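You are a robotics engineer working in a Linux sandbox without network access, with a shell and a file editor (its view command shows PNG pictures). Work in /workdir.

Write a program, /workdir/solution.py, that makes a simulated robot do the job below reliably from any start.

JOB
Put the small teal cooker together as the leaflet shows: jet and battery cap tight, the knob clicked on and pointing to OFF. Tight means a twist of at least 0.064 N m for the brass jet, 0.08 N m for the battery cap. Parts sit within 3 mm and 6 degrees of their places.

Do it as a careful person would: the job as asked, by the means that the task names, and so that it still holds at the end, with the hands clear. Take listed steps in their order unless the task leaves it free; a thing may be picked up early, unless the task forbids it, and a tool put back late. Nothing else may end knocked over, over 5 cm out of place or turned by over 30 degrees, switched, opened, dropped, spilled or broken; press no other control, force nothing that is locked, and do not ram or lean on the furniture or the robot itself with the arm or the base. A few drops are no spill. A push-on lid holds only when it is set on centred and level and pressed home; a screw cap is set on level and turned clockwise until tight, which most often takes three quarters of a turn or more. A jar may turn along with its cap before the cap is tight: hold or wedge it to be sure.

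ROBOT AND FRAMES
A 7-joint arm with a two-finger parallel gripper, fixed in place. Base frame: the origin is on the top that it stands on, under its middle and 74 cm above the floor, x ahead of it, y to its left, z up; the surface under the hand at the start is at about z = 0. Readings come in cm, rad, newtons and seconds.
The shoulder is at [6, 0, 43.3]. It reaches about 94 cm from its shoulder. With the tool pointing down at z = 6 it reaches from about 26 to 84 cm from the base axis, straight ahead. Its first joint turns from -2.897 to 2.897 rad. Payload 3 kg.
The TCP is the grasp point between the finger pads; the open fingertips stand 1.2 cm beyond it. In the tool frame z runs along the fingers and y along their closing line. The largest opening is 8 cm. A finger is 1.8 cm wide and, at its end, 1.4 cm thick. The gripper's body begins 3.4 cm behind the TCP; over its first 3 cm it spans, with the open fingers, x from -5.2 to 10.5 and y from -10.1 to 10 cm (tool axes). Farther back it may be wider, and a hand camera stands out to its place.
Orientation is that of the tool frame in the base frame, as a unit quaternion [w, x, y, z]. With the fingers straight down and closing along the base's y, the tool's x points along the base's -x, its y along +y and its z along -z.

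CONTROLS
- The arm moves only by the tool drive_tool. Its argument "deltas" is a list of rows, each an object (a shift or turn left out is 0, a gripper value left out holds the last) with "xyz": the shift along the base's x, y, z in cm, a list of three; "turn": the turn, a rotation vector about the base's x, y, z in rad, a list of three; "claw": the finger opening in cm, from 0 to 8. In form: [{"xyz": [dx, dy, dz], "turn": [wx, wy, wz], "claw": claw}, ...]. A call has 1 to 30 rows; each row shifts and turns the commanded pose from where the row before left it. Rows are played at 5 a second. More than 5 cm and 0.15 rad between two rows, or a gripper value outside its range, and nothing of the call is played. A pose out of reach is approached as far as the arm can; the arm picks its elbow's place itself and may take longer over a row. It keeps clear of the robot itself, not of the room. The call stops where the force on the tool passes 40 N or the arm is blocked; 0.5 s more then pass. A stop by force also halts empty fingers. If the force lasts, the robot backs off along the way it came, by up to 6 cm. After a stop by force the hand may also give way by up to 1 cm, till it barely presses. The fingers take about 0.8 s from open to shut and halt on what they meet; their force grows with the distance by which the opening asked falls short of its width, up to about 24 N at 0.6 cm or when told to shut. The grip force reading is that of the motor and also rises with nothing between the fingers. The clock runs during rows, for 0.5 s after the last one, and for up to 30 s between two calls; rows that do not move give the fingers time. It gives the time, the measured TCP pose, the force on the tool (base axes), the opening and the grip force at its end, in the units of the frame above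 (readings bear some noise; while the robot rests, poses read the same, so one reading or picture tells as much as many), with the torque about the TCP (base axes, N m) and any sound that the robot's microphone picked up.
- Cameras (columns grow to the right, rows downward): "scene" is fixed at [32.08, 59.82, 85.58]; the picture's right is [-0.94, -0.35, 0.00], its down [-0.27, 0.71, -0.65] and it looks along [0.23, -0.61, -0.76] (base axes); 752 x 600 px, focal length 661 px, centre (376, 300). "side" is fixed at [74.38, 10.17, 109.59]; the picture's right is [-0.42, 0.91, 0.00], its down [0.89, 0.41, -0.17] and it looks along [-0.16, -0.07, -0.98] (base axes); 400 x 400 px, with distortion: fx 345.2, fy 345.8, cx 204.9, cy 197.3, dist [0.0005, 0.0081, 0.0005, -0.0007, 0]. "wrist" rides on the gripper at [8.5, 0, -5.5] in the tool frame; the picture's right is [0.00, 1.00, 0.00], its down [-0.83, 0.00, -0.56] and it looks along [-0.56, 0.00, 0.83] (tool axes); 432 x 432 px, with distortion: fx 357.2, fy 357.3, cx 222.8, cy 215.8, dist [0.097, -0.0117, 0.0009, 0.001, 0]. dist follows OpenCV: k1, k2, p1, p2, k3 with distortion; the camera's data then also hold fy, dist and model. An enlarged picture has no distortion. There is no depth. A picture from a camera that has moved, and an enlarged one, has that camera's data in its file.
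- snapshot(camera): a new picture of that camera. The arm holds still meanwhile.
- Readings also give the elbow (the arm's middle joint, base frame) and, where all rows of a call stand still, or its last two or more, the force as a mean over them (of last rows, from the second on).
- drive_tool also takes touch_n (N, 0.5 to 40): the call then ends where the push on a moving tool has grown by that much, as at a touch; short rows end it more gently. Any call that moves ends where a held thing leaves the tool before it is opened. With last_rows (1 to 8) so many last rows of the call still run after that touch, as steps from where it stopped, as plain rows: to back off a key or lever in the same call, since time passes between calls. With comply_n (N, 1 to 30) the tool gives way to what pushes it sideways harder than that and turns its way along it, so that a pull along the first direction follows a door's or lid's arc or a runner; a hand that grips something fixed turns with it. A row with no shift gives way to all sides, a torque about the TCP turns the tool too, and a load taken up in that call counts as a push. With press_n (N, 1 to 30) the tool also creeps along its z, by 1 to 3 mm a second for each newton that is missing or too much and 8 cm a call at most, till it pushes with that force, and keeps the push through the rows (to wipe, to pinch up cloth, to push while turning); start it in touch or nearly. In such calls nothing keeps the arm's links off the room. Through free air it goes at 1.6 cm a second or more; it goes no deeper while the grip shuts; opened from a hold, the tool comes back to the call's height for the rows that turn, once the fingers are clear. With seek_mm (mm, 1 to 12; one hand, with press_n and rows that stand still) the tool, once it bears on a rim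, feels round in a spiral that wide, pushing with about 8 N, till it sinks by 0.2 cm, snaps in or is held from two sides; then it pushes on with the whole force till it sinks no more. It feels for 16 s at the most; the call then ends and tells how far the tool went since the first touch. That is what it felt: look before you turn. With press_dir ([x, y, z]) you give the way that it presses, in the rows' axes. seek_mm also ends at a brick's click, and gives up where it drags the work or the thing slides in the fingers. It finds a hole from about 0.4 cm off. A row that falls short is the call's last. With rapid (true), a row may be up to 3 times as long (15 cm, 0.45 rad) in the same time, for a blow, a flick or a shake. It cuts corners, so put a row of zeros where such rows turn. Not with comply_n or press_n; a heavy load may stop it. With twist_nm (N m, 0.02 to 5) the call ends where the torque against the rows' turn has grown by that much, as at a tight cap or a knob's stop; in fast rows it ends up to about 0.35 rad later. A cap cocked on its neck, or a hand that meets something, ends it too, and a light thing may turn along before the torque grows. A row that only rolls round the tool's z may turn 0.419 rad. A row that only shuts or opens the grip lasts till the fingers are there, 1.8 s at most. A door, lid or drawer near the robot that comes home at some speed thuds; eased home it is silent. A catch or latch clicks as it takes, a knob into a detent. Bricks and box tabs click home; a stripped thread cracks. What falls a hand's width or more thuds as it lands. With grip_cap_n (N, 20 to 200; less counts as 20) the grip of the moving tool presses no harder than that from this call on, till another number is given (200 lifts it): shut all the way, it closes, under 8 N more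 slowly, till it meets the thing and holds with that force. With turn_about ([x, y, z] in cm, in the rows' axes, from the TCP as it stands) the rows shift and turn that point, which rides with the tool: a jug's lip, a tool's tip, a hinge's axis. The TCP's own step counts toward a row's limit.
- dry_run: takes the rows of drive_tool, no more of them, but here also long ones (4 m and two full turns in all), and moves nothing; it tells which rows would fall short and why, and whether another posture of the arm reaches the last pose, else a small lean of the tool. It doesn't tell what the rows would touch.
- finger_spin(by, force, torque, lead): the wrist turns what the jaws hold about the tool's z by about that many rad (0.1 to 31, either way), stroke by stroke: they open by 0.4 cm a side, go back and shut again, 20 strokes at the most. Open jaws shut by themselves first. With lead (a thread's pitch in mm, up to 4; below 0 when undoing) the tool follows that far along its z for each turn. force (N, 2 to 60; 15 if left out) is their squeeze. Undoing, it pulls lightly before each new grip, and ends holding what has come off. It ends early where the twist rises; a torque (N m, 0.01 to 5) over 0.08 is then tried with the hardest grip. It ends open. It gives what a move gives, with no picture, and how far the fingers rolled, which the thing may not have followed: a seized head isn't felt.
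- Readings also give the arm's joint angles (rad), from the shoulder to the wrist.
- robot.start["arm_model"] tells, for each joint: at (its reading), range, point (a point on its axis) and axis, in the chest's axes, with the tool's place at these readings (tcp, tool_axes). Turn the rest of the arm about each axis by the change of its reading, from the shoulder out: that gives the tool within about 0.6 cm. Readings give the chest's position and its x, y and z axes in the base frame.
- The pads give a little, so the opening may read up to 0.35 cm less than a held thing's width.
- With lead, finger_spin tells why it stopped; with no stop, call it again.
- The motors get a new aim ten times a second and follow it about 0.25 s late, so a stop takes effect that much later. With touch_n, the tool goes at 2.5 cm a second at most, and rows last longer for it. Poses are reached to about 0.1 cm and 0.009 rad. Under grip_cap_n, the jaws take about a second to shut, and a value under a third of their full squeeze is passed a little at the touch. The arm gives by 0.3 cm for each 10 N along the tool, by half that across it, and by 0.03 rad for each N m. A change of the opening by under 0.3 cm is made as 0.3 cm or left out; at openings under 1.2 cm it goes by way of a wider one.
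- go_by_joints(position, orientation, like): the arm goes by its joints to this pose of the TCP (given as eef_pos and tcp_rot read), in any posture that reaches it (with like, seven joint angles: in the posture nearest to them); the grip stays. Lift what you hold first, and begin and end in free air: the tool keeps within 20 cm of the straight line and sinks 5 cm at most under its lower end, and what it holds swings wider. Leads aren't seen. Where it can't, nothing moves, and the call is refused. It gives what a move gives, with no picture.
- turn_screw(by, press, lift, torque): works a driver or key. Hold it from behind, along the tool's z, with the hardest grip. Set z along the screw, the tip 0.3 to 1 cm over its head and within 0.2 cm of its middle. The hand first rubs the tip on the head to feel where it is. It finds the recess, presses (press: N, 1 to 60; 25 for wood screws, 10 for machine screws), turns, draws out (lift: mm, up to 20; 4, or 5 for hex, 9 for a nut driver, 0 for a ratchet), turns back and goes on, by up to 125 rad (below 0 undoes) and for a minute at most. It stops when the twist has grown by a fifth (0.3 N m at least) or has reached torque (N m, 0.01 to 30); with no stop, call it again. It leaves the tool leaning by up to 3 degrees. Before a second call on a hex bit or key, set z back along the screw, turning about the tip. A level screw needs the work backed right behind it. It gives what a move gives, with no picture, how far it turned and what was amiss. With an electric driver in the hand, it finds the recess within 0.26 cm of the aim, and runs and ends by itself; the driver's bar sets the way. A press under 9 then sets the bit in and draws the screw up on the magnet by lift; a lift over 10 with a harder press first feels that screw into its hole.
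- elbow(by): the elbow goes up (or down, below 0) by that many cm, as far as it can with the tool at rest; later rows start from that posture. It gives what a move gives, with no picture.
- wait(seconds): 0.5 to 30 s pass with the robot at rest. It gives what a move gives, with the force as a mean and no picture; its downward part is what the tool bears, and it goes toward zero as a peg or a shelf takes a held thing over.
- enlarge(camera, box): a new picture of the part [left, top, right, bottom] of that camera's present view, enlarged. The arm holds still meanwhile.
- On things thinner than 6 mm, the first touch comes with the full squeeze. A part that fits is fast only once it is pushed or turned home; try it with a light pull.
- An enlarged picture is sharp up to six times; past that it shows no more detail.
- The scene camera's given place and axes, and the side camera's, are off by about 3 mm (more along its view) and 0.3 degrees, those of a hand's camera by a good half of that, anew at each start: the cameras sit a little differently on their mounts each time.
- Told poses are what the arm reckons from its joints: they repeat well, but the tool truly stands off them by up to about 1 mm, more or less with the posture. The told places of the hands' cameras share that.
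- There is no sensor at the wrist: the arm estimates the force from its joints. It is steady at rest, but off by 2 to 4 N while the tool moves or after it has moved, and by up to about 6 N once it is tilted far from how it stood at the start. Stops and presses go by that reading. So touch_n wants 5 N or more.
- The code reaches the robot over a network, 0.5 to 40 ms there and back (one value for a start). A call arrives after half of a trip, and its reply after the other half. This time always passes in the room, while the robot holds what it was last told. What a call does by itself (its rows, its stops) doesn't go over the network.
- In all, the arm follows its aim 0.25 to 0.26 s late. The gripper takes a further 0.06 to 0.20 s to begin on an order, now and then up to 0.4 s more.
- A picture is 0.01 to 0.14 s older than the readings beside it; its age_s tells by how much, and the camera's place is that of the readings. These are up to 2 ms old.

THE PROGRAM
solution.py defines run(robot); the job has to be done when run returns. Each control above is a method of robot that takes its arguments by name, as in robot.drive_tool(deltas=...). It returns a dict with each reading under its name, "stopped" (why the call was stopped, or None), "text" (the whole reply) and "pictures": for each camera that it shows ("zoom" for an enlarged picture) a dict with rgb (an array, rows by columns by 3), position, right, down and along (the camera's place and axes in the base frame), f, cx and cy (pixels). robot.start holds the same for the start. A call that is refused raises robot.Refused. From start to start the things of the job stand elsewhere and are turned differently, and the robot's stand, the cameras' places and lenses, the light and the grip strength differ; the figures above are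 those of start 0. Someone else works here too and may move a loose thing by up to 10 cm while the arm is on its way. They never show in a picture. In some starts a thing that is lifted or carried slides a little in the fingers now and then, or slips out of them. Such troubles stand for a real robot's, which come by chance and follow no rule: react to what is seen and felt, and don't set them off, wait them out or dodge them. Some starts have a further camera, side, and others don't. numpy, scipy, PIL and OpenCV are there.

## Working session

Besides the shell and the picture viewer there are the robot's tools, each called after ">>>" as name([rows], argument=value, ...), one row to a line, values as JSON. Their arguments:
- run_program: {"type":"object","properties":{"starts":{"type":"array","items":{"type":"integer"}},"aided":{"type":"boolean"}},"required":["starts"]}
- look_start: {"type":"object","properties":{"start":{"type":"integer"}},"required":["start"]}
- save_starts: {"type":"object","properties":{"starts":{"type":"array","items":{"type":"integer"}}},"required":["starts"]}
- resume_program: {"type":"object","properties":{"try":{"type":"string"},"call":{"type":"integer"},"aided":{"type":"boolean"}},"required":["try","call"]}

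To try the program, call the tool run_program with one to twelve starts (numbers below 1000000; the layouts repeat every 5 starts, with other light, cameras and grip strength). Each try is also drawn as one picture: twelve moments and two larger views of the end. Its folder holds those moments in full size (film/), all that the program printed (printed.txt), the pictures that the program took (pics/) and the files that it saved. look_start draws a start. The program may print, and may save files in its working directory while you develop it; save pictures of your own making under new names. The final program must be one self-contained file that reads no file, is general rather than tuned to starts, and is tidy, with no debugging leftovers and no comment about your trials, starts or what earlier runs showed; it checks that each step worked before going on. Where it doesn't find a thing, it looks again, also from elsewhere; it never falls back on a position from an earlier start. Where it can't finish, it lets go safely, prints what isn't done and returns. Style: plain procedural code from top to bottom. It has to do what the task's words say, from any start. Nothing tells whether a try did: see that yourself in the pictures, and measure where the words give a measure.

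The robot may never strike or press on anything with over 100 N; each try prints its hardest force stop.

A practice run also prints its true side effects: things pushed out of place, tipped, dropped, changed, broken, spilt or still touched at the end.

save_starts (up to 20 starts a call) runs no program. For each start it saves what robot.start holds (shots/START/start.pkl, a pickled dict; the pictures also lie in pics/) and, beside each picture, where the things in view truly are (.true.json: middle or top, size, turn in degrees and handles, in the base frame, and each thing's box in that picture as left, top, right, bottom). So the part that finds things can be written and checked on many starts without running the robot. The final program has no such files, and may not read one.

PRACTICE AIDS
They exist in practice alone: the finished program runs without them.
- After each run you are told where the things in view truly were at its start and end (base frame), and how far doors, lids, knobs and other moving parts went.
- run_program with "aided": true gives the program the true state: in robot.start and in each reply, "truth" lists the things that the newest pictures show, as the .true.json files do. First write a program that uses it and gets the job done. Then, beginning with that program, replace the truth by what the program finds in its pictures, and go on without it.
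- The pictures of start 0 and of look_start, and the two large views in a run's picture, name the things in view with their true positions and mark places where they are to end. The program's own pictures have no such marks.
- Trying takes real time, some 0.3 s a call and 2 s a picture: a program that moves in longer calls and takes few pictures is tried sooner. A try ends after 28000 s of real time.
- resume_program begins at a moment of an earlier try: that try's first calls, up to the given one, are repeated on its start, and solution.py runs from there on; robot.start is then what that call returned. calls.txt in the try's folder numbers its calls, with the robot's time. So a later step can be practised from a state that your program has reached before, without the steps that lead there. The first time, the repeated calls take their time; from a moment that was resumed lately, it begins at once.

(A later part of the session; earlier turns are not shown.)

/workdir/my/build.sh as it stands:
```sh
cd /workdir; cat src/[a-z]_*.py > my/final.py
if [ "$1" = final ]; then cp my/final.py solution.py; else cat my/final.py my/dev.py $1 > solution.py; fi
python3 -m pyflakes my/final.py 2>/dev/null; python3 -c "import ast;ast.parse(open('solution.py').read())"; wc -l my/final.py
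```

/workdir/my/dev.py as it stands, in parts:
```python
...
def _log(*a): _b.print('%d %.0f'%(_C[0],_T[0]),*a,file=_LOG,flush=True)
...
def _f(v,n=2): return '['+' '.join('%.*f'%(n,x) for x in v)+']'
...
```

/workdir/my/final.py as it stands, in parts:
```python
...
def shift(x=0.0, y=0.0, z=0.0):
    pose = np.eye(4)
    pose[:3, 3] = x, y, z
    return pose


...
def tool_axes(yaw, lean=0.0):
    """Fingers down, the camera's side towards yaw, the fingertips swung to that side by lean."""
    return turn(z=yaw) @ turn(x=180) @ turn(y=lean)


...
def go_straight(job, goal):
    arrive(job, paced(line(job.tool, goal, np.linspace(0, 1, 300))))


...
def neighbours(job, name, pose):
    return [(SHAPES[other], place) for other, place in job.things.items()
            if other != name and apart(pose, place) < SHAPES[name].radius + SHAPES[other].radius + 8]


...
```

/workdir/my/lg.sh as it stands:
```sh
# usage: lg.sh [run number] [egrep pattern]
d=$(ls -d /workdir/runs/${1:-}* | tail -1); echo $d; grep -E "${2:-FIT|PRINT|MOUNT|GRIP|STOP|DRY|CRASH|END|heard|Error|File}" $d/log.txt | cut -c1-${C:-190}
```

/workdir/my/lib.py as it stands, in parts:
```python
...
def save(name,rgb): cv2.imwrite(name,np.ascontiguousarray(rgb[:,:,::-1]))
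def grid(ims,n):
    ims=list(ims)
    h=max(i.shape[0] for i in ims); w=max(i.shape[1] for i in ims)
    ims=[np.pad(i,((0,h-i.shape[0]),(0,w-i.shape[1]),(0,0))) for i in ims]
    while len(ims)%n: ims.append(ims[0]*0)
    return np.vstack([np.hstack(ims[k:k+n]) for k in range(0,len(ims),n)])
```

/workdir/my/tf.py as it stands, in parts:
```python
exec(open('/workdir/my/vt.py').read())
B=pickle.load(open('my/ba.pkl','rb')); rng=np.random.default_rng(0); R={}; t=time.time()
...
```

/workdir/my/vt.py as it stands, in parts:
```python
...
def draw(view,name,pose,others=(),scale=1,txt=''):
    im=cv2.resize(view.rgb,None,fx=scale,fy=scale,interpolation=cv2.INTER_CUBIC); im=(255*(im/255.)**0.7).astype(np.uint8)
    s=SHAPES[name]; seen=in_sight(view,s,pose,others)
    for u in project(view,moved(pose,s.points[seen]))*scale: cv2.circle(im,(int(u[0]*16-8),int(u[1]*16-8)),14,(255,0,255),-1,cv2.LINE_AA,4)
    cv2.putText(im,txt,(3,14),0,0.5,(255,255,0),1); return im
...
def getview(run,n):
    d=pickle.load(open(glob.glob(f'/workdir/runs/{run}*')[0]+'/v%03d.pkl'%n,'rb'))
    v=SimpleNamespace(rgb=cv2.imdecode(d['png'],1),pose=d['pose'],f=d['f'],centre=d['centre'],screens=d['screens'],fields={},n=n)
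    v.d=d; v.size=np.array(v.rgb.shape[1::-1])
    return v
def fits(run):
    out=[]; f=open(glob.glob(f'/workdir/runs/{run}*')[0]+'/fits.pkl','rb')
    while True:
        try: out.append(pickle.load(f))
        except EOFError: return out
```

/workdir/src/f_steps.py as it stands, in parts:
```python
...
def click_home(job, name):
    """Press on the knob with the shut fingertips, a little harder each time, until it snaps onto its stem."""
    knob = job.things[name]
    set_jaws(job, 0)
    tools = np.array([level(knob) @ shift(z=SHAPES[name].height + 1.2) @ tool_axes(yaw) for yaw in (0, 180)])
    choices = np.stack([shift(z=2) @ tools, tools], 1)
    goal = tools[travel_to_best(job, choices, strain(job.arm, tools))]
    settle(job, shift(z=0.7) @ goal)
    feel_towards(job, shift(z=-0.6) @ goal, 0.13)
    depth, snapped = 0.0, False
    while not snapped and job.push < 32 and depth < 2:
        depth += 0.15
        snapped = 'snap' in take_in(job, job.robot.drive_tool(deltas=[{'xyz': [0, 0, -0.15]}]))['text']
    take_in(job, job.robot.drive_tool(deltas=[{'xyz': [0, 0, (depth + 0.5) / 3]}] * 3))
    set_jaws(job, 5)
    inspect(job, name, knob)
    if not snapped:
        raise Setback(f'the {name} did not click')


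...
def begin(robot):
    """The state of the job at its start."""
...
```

```bash
cd /workdir && C=165 sh my/lg.sh 021_start0 "FIT|PRINT|GRIP|STOP|DRY|END|heard|rolled" | awk '$1>41' | sed 's/ J \[.*\]//; s/ d \[[^]]*\] t [0-9.]*//; s/drive_tool//; s/STOP stopped in/STOP/' | cut -c1-150 | grep -vE "closeup|PRINT The"
```

```text
43 48 GRIP jet yaw 105 lean 15
44 48 FIT v25 reach_for |jet| s 0.43 [71.00 -13.62 1.07] yaw 105.1 tilt 0.0 TRUE err [0.00 0.08 0.07] tilt 0 yaw 135.0
51 57 FIT v26 reach_for |jet| s 0.53 [70.97 -13.59 1.12] yaw 105.1 tilt 0.0 TRUE err [-0.03 0.11 0.12] tilt 0 yaw 135.0
56 63 FIT v27 carry_to_cooker |boss| s 0.46 [48.69 -9.61 4.01] yaw 135.9 tilt 0.0 
57 63 FIT v28 measure_grip |jet| s 0.54 [51.62 -10.37 11.10] yaw 165.8 tilt 0.2 TRUE err [0.02 0.03 0.10] tilt 0 yaw -164.0
59 65 FIT v29 measure_grip |jet| s 0.53 [48.72 -9.68 7.14] yaw 165.7 tilt 0.3 TRUE err [0.02 0.02 0.14] tilt 0 yaw -164.0
66 74 .  10 touch [48.73 -9.59 7.35] F [0.1 0.7 1.4] op 1.5  STOP row 5: the force on the tool changed b
67 74 FIT v30 measure_grip |jet| s 0.51 [48.78 -9.60 5.78] yaw 165.8 tilt 0.5 TRUE err [-0.02 0.00 0.08] tilt 1 yaw -164.0
69 75 FIT v31 measure_grip |jet| s 0.53 [48.65 -9.61 6.38] yaw 165.8 tilt 0.8 TRUE err [-0.05 0.09 0.08] tilt 1 yaw -164.0
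75 82 .  10 touch [48.66 -9.64 7.09] F [0.8 0.3 -0.3] op 1.5  STOP row 7: the force on the tool changed 
76 82 FIT v32 measure_grip |jet| s 0.51 [48.62 -9.62 5.52] yaw 165.8 tilt 0.0 TRUE err [-0.08 0.08 0.12] tilt 0 yaw -162.0
81 87 FIT v33 inspect |jet| s 0.50 [48.62 -9.61 5.56] yaw 167.9 tilt 0.1 TRUE err [-0.08 0.09 0.16] tilt 0 yaw -162.0
84 89 GRIP jet yaw 168 lean 0
85 89 FIT v34 reach_for |jet| s 0.50 [48.66 -9.61 5.50] yaw 168.0 tilt 0.1 TRUE err [-0.04 0.09 0.10] tilt 0 yaw -162.0
89 95 FIT v35 reach_for |jet| s 0.62 [48.61 -9.62 5.50] yaw 167.9 tilt 0.0 TRUE err [-0.09 0.08 0.10] tilt 0 yaw -162.0
90 156 . finger_spin 0  [48.67 -9.63 6.49] F [1.0 1.1 -0.4] op 2.51 fingers rolled: 18.326 strokes: 7 
91 198 . finger_spin 0  [48.61 -9.68 6.38] F [0.6 -0.6 0.0] op 2.51 fingers rolled: 6.789 strokes: 5 STOP the twist at the 
96 201 FIT v36 inspect |jet| s 0.54 [48.63 -9.63 5.11] yaw 167.9 tilt 0.2 TRUE err [-0.07 0.07 0.11] tilt 0 yaw -162.0
99 205 GRIP mixing tube yaw -132 lean 15
100 205 FIT v37 reach_for |mixing tube| s 0.61 [39.92 11.70 1.02] yaw -130.8 tilt 0.0 TRUE err [0.02 0.10 0.02] tilt 0 yaw 138.0
107 213 FIT v38 reach_for |mixing tube| s 0.56 [39.94 11.71 1.03] yaw -130.7 tilt 0.0 TRUE err [0.04 0.11 0.03] tilt 0 yaw 138.0
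112 221 FIT v39 carry_to_cooker |boss| s 0.62 [48.67 -9.59 4.00] yaw 135.9 tilt 0.0 
113 221 FIT v40 measure_grip |mixing tube| s 0.58 [51.86 -12.79 11.64] yaw 136.1 tilt 0.3 TRUE err [-0.04 0.01 0.04] tilt 0 yaw 45.0
115 222 FIT v41 measure_grip |mixing tube| s 0.57 [48.69 -9.55 7.67] yaw 135.4 tilt 0.3 TRUE err [-0.01 0.05 0.07] tilt 0 yaw 44.0
122 234 .  15 touch [48.72 -9.59 7.45] F [0.8 0.0 1.0] op 3.4  STOP row 14: the force on the tool chang
123 234 FIT v42 measure_grip |mixing tube| s 0.59 [48.64 -9.53 4.07] yaw 136.1 tilt 0.2 TRUE err [0.04 0.07 0.07] tilt 0 yaw 45.0
128 238 FIT v43 inspect |mixing tube| s 0.65 [48.64 -9.51 4.06] yaw 136.2 tilt 0.1 TRUE err [0.04 0.09 0.06] tilt 0 yaw 45.0
131 243 GRIP air collar yaw -150 lean 15
132 243 FIT v44 reach_for |air collar| s 0.52 [33.65 17.00 1.06] yaw -150.0 tilt 0.0 TRUE err [-0.05 0.10 0.06] tilt 0 yaw 138.0
139 252 FIT v45 reach_for |air collar| s 0.53 [33.67 16.98 1.06] yaw -150.0 tilt 0.0 TRUE err [-0.03 0.08 0.06] tilt 0 yaw 138.0
144 258 FIT v46 carry_to_cooker |mixing tube| s 0.65 [48.67 -9.54 4.00] yaw 136.2 tilt 0.1 TRUE err [0.07 0.06 -0.00] tilt 0 yaw 45.0
145 258 FIT v47 measure_grip |air collar| s 0.58 [50.10 -10.00 9.11] yaw 166.2 tilt 0.4 TRUE err [-0.00 -0.00 0.11] tilt 0 yaw 94.0
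147 260 FIT v48 measure_grip |air collar| s 0.56 [48.73 -9.51 9.06] yaw 165.7 tilt 0.1 TRUE err [0.03 -0.01 0.06] tilt 0 yaw 94.0
155 275 .  6 touch [48.80 -9.59 6.14] F [2.2 -0.4 2.0] op 4.19  STOP row 5: the force on the tool chan
156 275 FIT v49 measure_grip |air collar| s 0.60 [48.77 -9.60 4.42] yaw 165.8 tilt 0.4 TRUE err [-0.03 0.00 0.02] tilt 0 yaw 94.0
161 279 FIT v50 inspect |air collar| s 0.67 [48.78 -9.60 4.41] yaw 165.9 tilt 0.4 TRUE err [-0.02 0.00 0.01] tilt 0 yaw 94.0
164 283 GRIP spill dish yaw -165 lean 40
165 283 FIT v51 reach_for |spill dish| s 0.62 [27.68 5.45 0.98] yaw -165.0 tilt 0.0 TRUE err [-0.02 0.05 -0.02] tilt 0 yaw 138.0
172 291 FIT v52 reach_for |spill dish| s 0.66 [27.67 5.45 0.99] yaw -165.0 tilt 0.0 TRUE err [-0.03 0.05 -0.01] tilt 0 yaw 138.0
177 297 FIT v53 carry_to_cooker |mixing tube| s 0.57 [48.74 -9.55 3.99] yaw 136.2 tilt 0.1 TRUE err [0.04 0.05 -0.01] tilt 0 yaw 45.0
178 297 FIT v54 measure_grip |spill dish| s 0.68 [47.27 -9.29 9.12] yaw 166.0 tilt 0.2 TRUE err [-0.03 0.01 0.12] tilt 0 yaw 109.0
180 299 FIT v55 measure_grip |spill dish| s 0.71 [48.71 -9.51 9.09] yaw 165.5 tilt 0.2 TRUE err [0.01 -0.01 0.09] tilt 0 yaw 109.0
187 310 .  13 touch [48.71 -9.55 7.46] F [1.2 -0.3 1.5] op 5.47  STOP row 12: the force on the tool ch
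188 310 FIT v56 measure_grip |spill dish| s 0.68 [48.72 -9.55 5.50] yaw 166.1 tilt 0.3 TRUE err [0.02 0.05 -0.00] tilt 0 yaw 109.0
193 315 FIT v57 inspect |spill dish| s 0.67 [48.69 -9.53 5.48] yaw 165.9 tilt 0.1 TRUE err [-0.01 0.07 -0.02] tilt 0 yaw 109.0
196 319 GRIP burner cup yaw -135 lean 28
197 319 FIT v58 reach_for |burner cup| s 0.64 [26.23 22.31 1.04] yaw -135.0 tilt 0.0 TRUE err [0.03 0.01 0.04] tilt 0 yaw 138.0
204 328 FIT v59 reach_for |burner cup| s 0.59 [26.22 22.31 1.04] yaw -135.0 tilt 0.0 TRUE err [0.02 0.01 0.04] tilt 0 yaw 138.0
209 335 FIT v60 carry_to_cooker |mixing tube| s 0.71 [48.74 -9.58 3.99] yaw 136.2 tilt 0.1 TRUE err [0.04 0.02 -0.01] tilt 0 yaw 45.0
210 335 FIT v61 measure_grip |burner cup| s 0.51 [51.55 -10.35 9.01] yaw 166.2 tilt 0.2 TRUE err [0.05 0.05 0.11] tilt 0 yaw 79.0
212 336 FIT v62 measure_grip |burner cup| s 0.58 [48.80 -9.55 9.12] yaw 165.7 tilt 0.4 TRUE err [0.00 0.05 0.12] tilt 0 yaw 79.0
219 347 .  15 touch [48.80 -9.63 9.23] F [1.9 -0.7 2.0] op 5.75  STOP row 14: the force on the tool ch
220 347 FIT v63 measure_grip |burner cup| s 0.58 [48.75 -9.61 7.25] yaw 165.6 tilt 0.1 TRUE err [0.05 -0.01 0.05] tilt 0 yaw 79.0
225 351 FIT v64 inspect |burner cup| s 0.70 [48.76 -9.59 7.24] yaw 165.9 tilt 0.1 TRUE err [0.06 0.01 0.04] tilt 0 yaw 79.0
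228 355 GRIP flame ring yaw -150 lean 15
229 355 FIT v65 reach_for |flame ring| s 0.62 [42.15 19.90 1.00] yaw -150.0 tilt 0.0 TRUE err [0.05 0.10 -0.00] tilt 0 yaw 138.0
232 359 FIT v66 reach_for |flame ring| s 0.52 [42.17 19.90 1.02] yaw -150.0 tilt 0.0 TRUE err [0.07 0.10 0.02] tilt 0 yaw 138.0
237 366 FIT v67 carry_to_cooker |burner cup| s 0.63 [48.75 -9.58 7.21] yaw 165.9 tilt 0.1 TRUE err [0.05 0.02 0.01] tilt 0 yaw 79.0
238 366 FIT v68 measure_grip |flame ring| s 0.60 [54.58 -11.03 10.20] yaw 165.9 tilt 0.5 TRUE err [0.08 0.07 0.00] tilt 0 yaw 94.0
240 368 FIT v69 measure_grip |flame ring| s 0.62 [48.70 -9.57 10.22] yaw 166.0 tilt 0.5 TRUE err [-0.00 0.03 0.02] tilt 1 yaw 94.0
247 378 .  12 touch [48.84 -9.63 10.78] F [0.9 -0.6 0.8] op 5.8  STOP row 10: the force on the tool ch
248 378 FIT v70 measure_grip |flame ring| s 0.58 [48.81 -9.61 8.75] yaw 166.0 tilt 0.3 TRUE err [0.01 -0.01 0.05] tilt 0 yaw 94.0
253 382 FIT v71 inspect |flame ring| s 0.66 [48.77 -9.58 8.74] yaw 165.9 tilt 0.2 TRUE err [-0.03 0.02 0.04] tilt 0 yaw 94.0
256 387 GRIP burner disc yaw -135 lean 15
257 387 FIT v72 reach_for |burner disc| s 0.68 [34.99 26.02 0.98] yaw -135.0 tilt 0.0 TRUE err [-0.01 0.12 -0.02] tilt 0 yaw 138.0
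264 395 FIT v73 reach_for |burner disc| s 0.54 [35.02 26.03 0.97] yaw -135.0 tilt 0.0 TRUE err [0.02 0.13 -0.03] tilt 0 yaw 138.0
269 402 FIT v74 carry_to_cooker |flame ring| s 0.62 [48.82 -9.60 8.73] yaw 165.9 tilt 0.2 TRUE err [0.02 -0.00 0.03] tilt 0 yaw 94.0
270 402 FIT v75 measure_grip |burner disc| s 0.57 [54.39 -11.08 11.29] yaw 166.0 tilt 0.5 TRUE err [0.09 -0.08 -0.11] tilt 0 yaw 79.0
272 404 FIT v76 measure_grip |burner disc| s 0.60 [48.81 -9.51 11.30] yaw 166.1 tilt 0.1 TRUE err [0.01 0.09 0.00] tilt 0 yaw 79.0
275 409 .  12 touch [48.88 -9.60 11.86] F [1.4 1.7 1.9] op 5.5  STOP row 11: the force on the tool cha
276 409 FIT v77 measure_grip |burner disc| s 0.56 [48.86 -9.58 9.77] yaw 166.0 tilt 0.3 TRUE err [0.06 0.02 -0.03] tilt 0 yaw 79.0
281 413 FIT v78 inspect |burner disc| s 0.76 [48.96 -9.59 9.68] yaw 165.9 tilt 0.3 TRUE err [0.16 0.01 -0.12] tilt 0 yaw 79.0
284 418 GRIP battery yaw 180 lean 52
285 418 FIT v79 reach_for |battery| s 0.61 [15.42 11.01 0.88] yaw -180.0 tilt 0.0 TRUE err [0.02 0.01 -0.12] tilt 0 yaw 138.0
292 426 FIT v80 reach_for |battery| s 0.73 [15.43 10.96 0.88] yaw 180.0 tilt 0.0 TRUE err [0.03 -0.04 -0.12] tilt 0 yaw 138.0
298 434 FIT v81 carry_to_cooker |battery tube| s 0.66 [63.31 -4.59 6.26] yaw 135.9 tilt 0.0 
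299 434 FIT v82 measure_grip |battery| s 0.60 [68.60 -1.45 8.54] yaw -148.9 tilt 0.2 TRUE err [0.10 0.05 -0.26] tilt 0 yaw 169.0
301 436 FIT v83 measure_grip |battery| s 0.75 [63.19 -4.60 8.75] yaw -149.3 tilt 0.9 TRUE err [-0.01 0.00 -0.35] tilt 0 yaw 169.0
308 448 .  30 touch [63.27 -4.62 9.28] F [1.0 0.9 0.4] op 1.33  STOP row 24: the force on the tool cha
309 448 FIT v84 measure_grip |battery| s 0.80 [63.44 -4.49 5.27] yaw -149.0 tilt 0.7 TRUE err [0.14 0.11 -0.53] tilt 1 yaw 169.0
314 453 FIT v85 inspect |battery| s 0.43 [63.19 -4.62 4.17] yaw -149.1 tilt 0.7 TRUE err [-0.11 -0.02 0.17] tilt 0 yaw 167.0
317 459 GRIP battery cap yaw -150 lean 40
318 459 FIT v86 reach_for |battery cap| s 0.04 [20.23 17.07 0.90] yaw -150.0 tilt 0.0 TRUE err [0.03 3.57 -0.10] tilt 0 yaw 138.0
318 459 PRINT Setback: the battery cap is not where it was seen.
327 466 GRIP battery cap yaw -150 lean 40
328 466 FIT v89 reach_for |battery cap| s 0.70 [20.90 7.17 1.07] yaw -150.0 tilt 0.0 TRUE err [0.00 0.07 0.07] tilt 0 yaw 136.0
335 475 FIT v90 reach_for |battery cap| s 0.42 [20.90 7.16 1.07] yaw -150.0 tilt 0.0 TRUE err [-0.00 0.06 0.07] tilt 0 yaw 136.0
341 483 FIT v91 carry_to_cooker |battery tube| s 0.68 [63.29 -4.61 6.26] yaw 135.9 tilt 0.0 
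342 483 FIT v92 measure_grip |battery cap| s 0.49 [67.84 -4.50 9.94] yaw -178.8 tilt 0.3 TRUE err [-0.06 -0.00 0.04] tilt 0 yaw 107.0
344 485 FIT v93 measure_grip |battery cap| s 0.46 [63.48 -4.57 9.64] yaw -179.3 tilt 0.5 TRUE err [0.18 0.03 -0.16] tilt 0 yaw 107.0
351 495 .  12 touch [63.32 -4.59 9.60] F [2.1 1.0 2.6] op 2.83  STOP row 11: the force on the tool ch
352 495 FIT v94 measure_grip |battery cap| s 0.44 [63.32 -4.58 7.11] yaw -179.3 tilt 1.2 TRUE err [0.02 0.02 -0.09] tilt 0 yaw 106.0
357 500 FIT v95 inspect |battery cap| s 0.54 [63.22 -4.52 7.36] yaw -179.1 tilt 1.1 TRUE err [-0.08 0.08 0.16] tilt 0 yaw 106.0
360 502 GRIP battery cap yaw -179 lean 1
361 502 FIT v96 reach_for |battery cap| s 0.57 [63.28 -4.56 7.26] yaw -179.1 tilt 1.1 TRUE err [-0.02 0.04 0.06] tilt 0 yaw 106.0
368 511 FIT v97 reach_for |battery cap| s 0.49 [63.33 -4.55 7.26] yaw -179.1 tilt 0.0 TRUE err [0.03 0.05 0.06] tilt 0 yaw 106.0
369 574 . finger_spin 0  [63.32 -4.59 8.69] F [2.0 0.1 1.0] op 4.44 fingers rolled: 18.151 strokes: 7 
370 596 . finger_spin 0  [63.30 -4.59 8.64] F [1.9 -0.5 1.3] op 4.44 fingers rolled: 0.384 strokes: 2 STOP the twist at the
375 599 FIT v98 inspect |battery cap| s 0.54 [63.40 -4.50 6.53] yaw -179.1 tilt 0.8 TRUE err [0.10 0.10 -0.07] tilt 0 yaw 111.0
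378 607 GRIP dial ring yaw -15 lean 15
379 607 FIT v99 reach_for |dial ring| s 0.54 [83.00 -25.66 1.07] yaw -15.0 tilt 0.0 TRUE err [-0.00 0.04 0.07] tilt 0 yaw 135.0
386 616 FIT v100 reach_for |dial ring| s 0.55 [83.04 -25.64 1.08] yaw -15.0 tilt 0.0 TRUE err [0.04 0.06 0.08] tilt 0 yaw 135.0
392 628 FIT v101 carry_to_cooker |stem| s 0.50 [53.26 5.17 6.21] yaw 135.9 tilt 0.0 
393 628 FIT v102 measure_grip |dial ring| s 0.58 [56.29 5.08 9.33] yaw -179.2 tilt 0.1 TRUE err [-0.01 -0.02 0.03] tilt 0 yaw -29.0
395 629 FIT v103 measure_grip |dial ring| s 0.57 [53.21 5.25 9.20] yaw -179.1 tilt 0.2 TRUE err [0.01 0.05 0.10] tilt 0 yaw -29.0
401 639 .  14 touch [53.33 5.16 7.72] F [2.4 0.0 0.1] op 5.11  STOP row 13: the force on the tool chang
402 639 FIT v104 measure_grip |dial ring| s 0.63 [53.29 5.17 6.29] yaw -178.9 tilt 0.1 TRUE err [-0.01 0.07 0.09] tilt 0 yaw -29.0
407 643 FIT v105 inspect |dial ring| s 0.63 [53.30 5.20 6.27] yaw -179.1 tilt 0.2 TRUE err [-0.00 0.10 0.07] tilt 0 yaw -29.0
411 650 GRIP knob yaw -135 lean 15
412 650 FIT v106 reach_for |knob| s 0.67 [76.90 -19.52 1.08] yaw -135.0 tilt 0.0 TRUE err [-0.00 0.08 0.08] tilt 0 yaw 135.0
419 658 FIT v107 reach_for |knob| s 0.65 [76.89 -19.53 1.06] yaw -134.8 tilt 0.0 TRUE err [-0.01 0.07 0.06] tilt 0 yaw 135.0
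424 664 FIT v108 carry_to_cooker |stem| s 0.63 [53.27 5.22 6.26] yaw 135.9 tilt 0.0 
425 664 FIT v109 measure_grip |knob| s 0.62 [55.38 7.27 9.20] yaw -134.2 tilt 0.6 TRUE err [0.08 0.07 0.00] tilt 1 yaw 136.0
427 666 FIT v110 measure_grip |knob| s 0.63 [53.29 5.29 9.18] yaw -134.2 tilt 0.3 TRUE err [0.09 0.09 -0.02] tilt 0 yaw 136.0
434 674 .  15 touch [53.26 5.13 10.88] F [1.0 -0.7 -0.7] op 1.24  STOP row 7: the force on the tool cha
435 674 FIT v111 measure_grip |knob| s 0.71 [53.29 5.16 8.02] yaw -134.1 tilt 0.1 TRUE err [0.09 0.06 0.02] tilt 1 yaw 136.0
440 678 FIT v112 inspect |knob| s 0.70 [53.30 5.21 7.29] yaw -134.9 tilt 0.1 TRUE err [-0.00 0.01 -0.01] tilt 0 yaw 135.0
448 688 .  10 touch [53.33 5.18 11.16] F [1.4 -0.2 2.5] op 0.0  STOP row 8: the force on the tool chan
454 693 .  1  [53.30 5.17 11.04] F [-6.4 -1.1 23.5] op 0.0 heard: snap 
460 698 FIT v113 inspect |knob| s 0.68 [53.28 5.21 7.19] yaw -134.9 tilt 0.2 TRUE err [-0.02 0.11 -0.01] tilt 0 yaw 135.0
463 703 GRIP pot rest yaw 135 lean 0
464 703 FIT v114 reach_for |pot rest| s 0.59 [65.58 -31.53 0.98] yaw 135.1 tilt 0.0 TRUE err [-0.02 0.07 -0.02] tilt 0 yaw 135.0
471 711 FIT v115 reach_for |pot rest| s 0.52 [65.61 -31.58 0.99] yaw 135.0 tilt 0.0 TRUE err [0.01 0.02 -0.01] tilt 0 yaw 135.0
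477 722 FIT v116 carry_to_cooker |spill dish| s 0.52 [48.66 -9.53 5.49] yaw 165.9 tilt 0.1 TRUE err [-0.04 0.07 -0.01] tilt 0 yaw 109.0
478 722 FIT v117 measure_grip |pot rest| s 0.57 [49.80 -10.66 11.94] yaw -44.2 tilt 0.3 TRUE err [-0.00 0.04 0.14] tilt 0 yaw -44.0
480 724 FIT v118 measure_grip |pot rest| s 0.58 [48.64 -9.55 11.99] yaw -44.0 tilt 0.3 TRUE err [-0.06 0.05 0.19] tilt 0 yaw -44.0
487 737 .  11 touch [52.42 -13.25 12.52] F [1.8 -1.1 -1.3] op 0.6  STOP row 9: the force on the tool c
488 737 FIT v119 measure_grip |pot rest| s 0.49 [48.65 -9.58 6.32] yaw -44.0 tilt 0.1 TRUE err [0.05 0.02 0.12] tilt 0 yaw -44.0
493 741 FIT v120 inspect |pot rest| s 0.55 [48.59 -9.62 6.20] yaw -43.9 tilt 0.4 TRUE err [-0.11 -0.02 0.00] tilt 0 yaw -44.0
494 742 END real 902 cpu 45
```

```bash
cd /workdir && cat > my/sf.py <<'EOF'
exec(open('/workdir/my/vt.py').read())
ims=[]; N=int(sys.argv[1])
for a in sys.argv[2:]:
    run,ns=a.split(':'); F=fits(run)
    for n in map(int,ns.split(',')):
        v=getview(run,n); fs=[f for f in F if f[0]==n and f[1][0]!='-']; sc=1320/N/432
        if fs:
            f=fs[-1]; job=SimpleNamespace(things=v.d['things'])
            ims.append(draw(v,f[2],f[6],neighbours(job,f[2],f[6]),scale=sc,txt='v%d %s %.2f'%(n,f[1],f[7])))
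        else: ims.append(cv2.putText(cv2.resize(v.rgb,(1320//N,1320//N),interpolation=cv2.INTER_AREA),'v%d'%n,(3,14),0,.5,(255,255,0),1))
save('/workdir/my/m.png',grid(ims,N))
EOF
python3 my/sf.py 3 021_start2:87,89,90 021_start0:25,26,29,83,84,97
```

```text
(no output)
```

View /workdir/my/m.png

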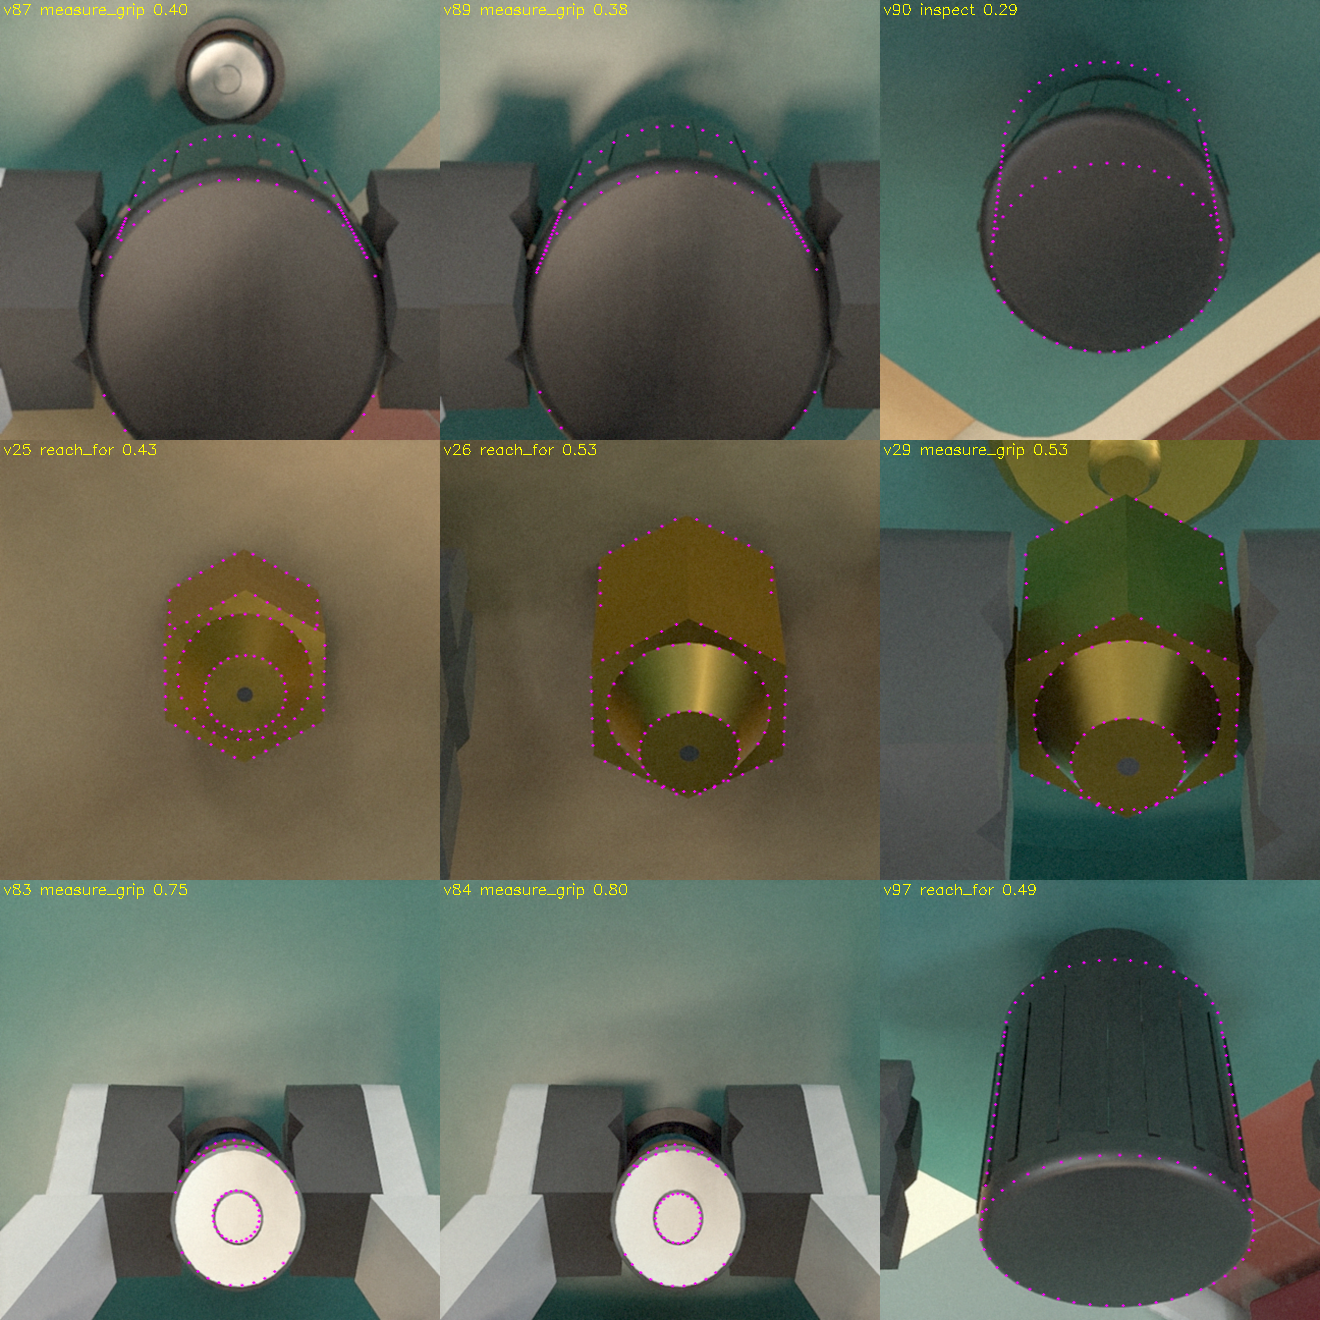

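```bash
cd /workdir && cat > my/x2.py <<'EOF'

def _run(robot):
    job = begin(robot)
    go_straight(job, shift(45,-5,25)@tool_axes(170,15))
    cmd=np.array(robot.start['eef_pos'])*0+[45,-5,25]
    def do(tag,rows,**k):
        nonlocal cmd
        r=robot.drive_tool(deltas=[{'xyz':list(map(float,d))} for d in rows],**k); cmd=cmd+np.sum(rows,0)
        _log('E',tag,_f(np.array(r['eef_pos'])-cmd),r['stopped'] or '')
    for i in range(3): do('zero',[[0,0,0]])
    for i in range(3): do('zero5',[[0,0,0]]*5)
    for i in range(6): do('tiny',[[0,0,-.01]])
    for i in range(6): do('x.05',[[.05,0,0],[0,0,0]])
    for i in range(8): do('z.13',[[0,0,-.13]])
    for i in range(4): do('slow',[[0,0,-.13]]*10)
    for i in range(4): do('slowtouch',[[0,0,-.13]]*10,touch_n=8)
    for i in range(6): do('big',[[0,0,1.5*(-1)**i]]*3)
    for i in range(3):
        r=robot.wait(seconds=1); _log('E wait',_f(np.array(r['eef_pos'])-cmd))
EOF
sh my/build.sh my/x2.py
```

```text
1120 my/final.py
```

>>> run_program(starts=[0,3])

```text
start 0: the program ran to its end; ended at 57 s after 44 calls; force stops 0; side effects: none; picture: runs/022_start0/film.png
truly, at the start (base frame, cm): small teal cooker middle [49.9, -8.3, 4.2], turned 136.0 degrees; mixing tube middle [39.9, 11.6, 3.1], turned 138.0 degrees; copper air collar middle [33.7, 16.9, 1.7], turned 138.0 degrees; spill dish middle [27.7, 5.4, 1.8], turned 138.0 degrees; burner cup middle [26.2, 22.3, 2.1], turned 138.0 degrees; brass flame ring middle [42.1, 19.8, 1.9], turned 138.0 degrees; black burner disc middle [35.0, 25.9, 1.7], turned 138.0 degrees; black pot rest middle [65.6, -31.6, 4.3], turned 135.0 degrees; spark battery middle [15.4, 11.0, 3.5], turned 138.0 degrees; chrome dial ring middle [83.0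, -25.7, 1.5], turned 135.0 degrees; brass jet middle [71.0, -13.7, 1.9], turned 135.0 degrees; battery cap middle [20.0, 16.0, 2.4], turned 138.0 degrees; pointer knob middle [76.9, -19.6, 2.3], turned 135.0 degrees; cooker leaflet middle [29.3, -29.4, 13.3], turned 132.0 degrees
truly, at the end (base frame, cm): small teal cooker middle [49.9, -8.3, 4.2], turned 136.0 degrees; mixing tube middle [39.9, 11.6, 3.1], turned 138.0 degrees; copper air collar middle [33.7, 16.9, 1.7], turned 138.0 degrees; spill dish middle [27.7, 5.4, 1.8], turned 138.0 degrees; burner cup middle [26.2, 22.3, 2.1], turned 138.0 degrees; brass flame ring middle [42.1, 19.8, 1.9], turned 138.0 degrees; black burner disc middle [35.0, 25.9, 1.7], turned 138.0 degrees; black pot rest middle [65.6, -31.6, 4.3], turned 135.0 degrees; spark battery middle [15.4, 11.0, 3.5], turned 138.0 degrees; chrome dial ring middle [83.0, -25.7, 1.5], turned 135.0 degrees; brass jet middle [71.0, -13.7, 1.9], turned 135.0 degrees; battery cap middle [20.0, 16.0, 2.4], turned 138.0 degrees; pointer knob middle [76.9, -19.6, 2.3], turned 135.0 degrees; cooker parts board middle [30.0, 14.0, 1.1], turned 138.0 degrees; cooker leaflet middle [29.3, -29.4, 13.3], turned 132.0 degrees; cooker parts board middle [69.4, -27.7, 0.5], turned 135.0 degrees

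start 3: the program ran to its end; ended at 56 s after 44 calls; force stops 0; side effects: none; picture: runs/022_start3/film.png
truly, at the start (base frame, cm): small teal cooker middle [49.8, -6.2, 4.2], turned 140.0 degrees; mixing tube middle [39.6, 11.2, 3.1], turned 134.0 degrees; copper air collar middle [33.7, 17.0, 1.7], turned 134.0 degrees; spill dish middle [26.9, 5.9, 1.8], turned 134.0 degrees; burner cup middle [26.7, 22.8, 2.1], turned 134.0 degrees; brass flame ring middle [42.4, 19.2, 1.9], turned 134.0 degrees; black burner disc middle [35.8, 25.8, 1.7], turned 134.0 degrees; black pot rest middle [66.0, -31.4, 4.3], turned 134.0 degrees; spark battery middle [15.1, 12.4, 3.5], turned 134.0 degrees; chrome dial ring middle [83.6, -25.8, 1.5], turned 134.0 degrees; brass jet middle [71.8, -13.6, 1.9], turned 134.0 degrees; battery cap middle [20.0, 17.1, 2.4], turned 134.0 degrees; pointer knob middle [77.6, -19.6, 2.3], turned 134.0 degrees; cooker leaflet middle [26.3, -29.8, 13.3], turned 130.0 degrees
truly, at the end (base frame, cm): small teal cooker middle [49.8, -6.2, 4.2], turned 140.0 degrees; mixing tube middle [39.6, 11.2, 3.1], turned 134.0 degrees; copper air collar middle [33.7, 17.0, 1.7], turned 134.0 degrees; spill dish middle [26.9, 5.9, 1.8], turned 134.0 degrees; burner cup middle [26.7, 22.8, 2.1], turned 134.0 degrees; brass flame ring middle [42.4, 19.2, 1.9], turned 134.0 degrees; black burner disc middle [35.8, 25.8, 1.7], turned 134.0 degrees; black pot rest middle [66.0, -31.4, 4.3], turned 134.0 degrees; spark battery middle [15.1, 12.4, 3.5], turned 134.0 degrees; chrome dial ring middle [83.6, -25.8, 1.5], turned 134.0 degrees; brass jet middle [71.8, -13.6, 1.9], turned 134.0 degrees; battery cap middle [20.0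, 17.1, 2.4], turned 134.0 degrees; pointer knob middle [77.6, -19.6, 2.3], turned 134.0 degrees; cooker parts board middle [29.9, 14.4, 1.1], turned 134.0 degrees; cooker leaflet middle [26.3, -29.8, 13.3], turned 130.0 degrees; cooker parts board middle [70.0, -27.6, 0.5], turned 134.0 degrees
```

```bash
cd /workdir && paste <(grep " E " runs/022_start0/log.txt | cut -d' ' -f4-) <(grep " E " runs/022_start3/log.txt | cut -d' ' -f5-)
```

```text
zero [0.00 -0.03 -0.03] 	[-0.01 0.03 -0.07] 
zero [0.00 -0.04 -0.02] 	[0.00 0.03 -0.07] 
zero [0.00 -0.04 -0.02] 	[0.00 0.03 -0.07] 
zero5 [0.00 -0.04 -0.03] 	[0.00 0.03 -0.07] 
zero5 [0.00 -0.04 -0.03] 	[0.00 0.03 -0.07] 
zero5 [0.00 -0.04 -0.03] 	[0.00 0.03 -0.07] 
tiny [0.00 -0.04 -0.02] 	[0.00 0.03 -0.06] 
tiny [0.00 -0.04 -0.01] 	[0.00 0.03 -0.05] 
tiny [0.00 -0.04 0.00] 	[0.00 0.03 -0.04] 
tiny [0.00 -0.04 0.01] 	[0.00 0.03 -0.03] 
tiny [0.00 -0.04 0.02] 	[0.00 0.03 -0.02] 
tiny [0.00 -0.04 0.03] 	[0.00 0.03 -0.01] 
x.05 [-0.05 -0.04 0.03] 	[-0.05 0.03 -0.01] 
x.05 [-0.02 0.03 0.04] 	[0.01 0.03 -0.02] 
x.05 [-0.07 0.03 0.04] 	[-0.05 0.02 -0.02] 
x.05 [0.02 -0.05 0.04] 	[0.01 0.03 -0.03] 
x.05 [-0.03 -0.05 0.04] 	[-0.05 0.03 -0.03] 
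x.05 [0.02 0.00 0.02] 	[-0.02 0.03 -0.01] 
z.13 [0.01 -0.03 -0.01] 	[-0.01 0.04 0.00] 
z.13 [0.00 -0.01 0.01] 	[-0.01 0.03 -0.02] 
z.13 [0.01 -0.01 -0.02] 	[0.00 0.04 0.01] 
z.13 [0.03 -0.02 0.02] 	[-0.09 0.03 -0.01] 
z.13 [0.02 -0.03 0.05] 	[0.02 0.02 -0.05] 
z.13 [0.02 -0.01 0.01] 	[0.01 0.03 -0.04] 
z.13 [0.05 -0.02 0.03] 	[0.02 0.03 -0.01] 
z.13 [-0.02 -0.04 0.04] 	[-0.02 0.03 0.02] 
slow [0.02 0.00 0.01] 	[-0.03 0.03 -0.06] 
slow [0.01 0.02 -0.04] 	[-0.03 0.03 -0.02] 
slow [0.01 0.02 -0.02] 	[-0.04 0.00 0.00] 
slow [-0.02 0.00 0.00] 	[-0.02 0.03 -0.07] 
slowtouch [0.03 0.00 -0.03] 	[-0.02 0.08 -0.03] 
slowtouch [0.03 -0.02 0.00] 	[-0.02 -0.01 -0.02] 
slowtouch [0.01 0.00 0.06] 	[-0.06 0.00 -0.01] 
slowtouch [0.00 0.02 0.00] 	[-0.07 0.00 -0.01] 
big [-0.07 -0.01 0.00] 	[-0.07 -0.01 -0.05] 
big [0.02 0.01 -0.04] 	[-0.04 0.00 -0.05] 
big [-0.03 -0.01 -0.02] 	[-0.03 0.01 -0.01] 
big [0.01 0.01 -0.05] 	[-0.02 0.03 -0.04] 
big [-0.01 -0.03 -0.03] 	[-0.05 0.05 -0.01] 
big [-0.03 -0.03 -0.02] 	[-0.04 0.03 -0.03] 
wait [-0.03 -0.01 -0.02]	[-0.04 0.03 -0.01]
wait [-0.03 -0.02 -0.02]	[-0.04 0.03 -0.01]
wait [-0.03 -0.02 -0.02]	[-0.04 0.03 -0.01]
```

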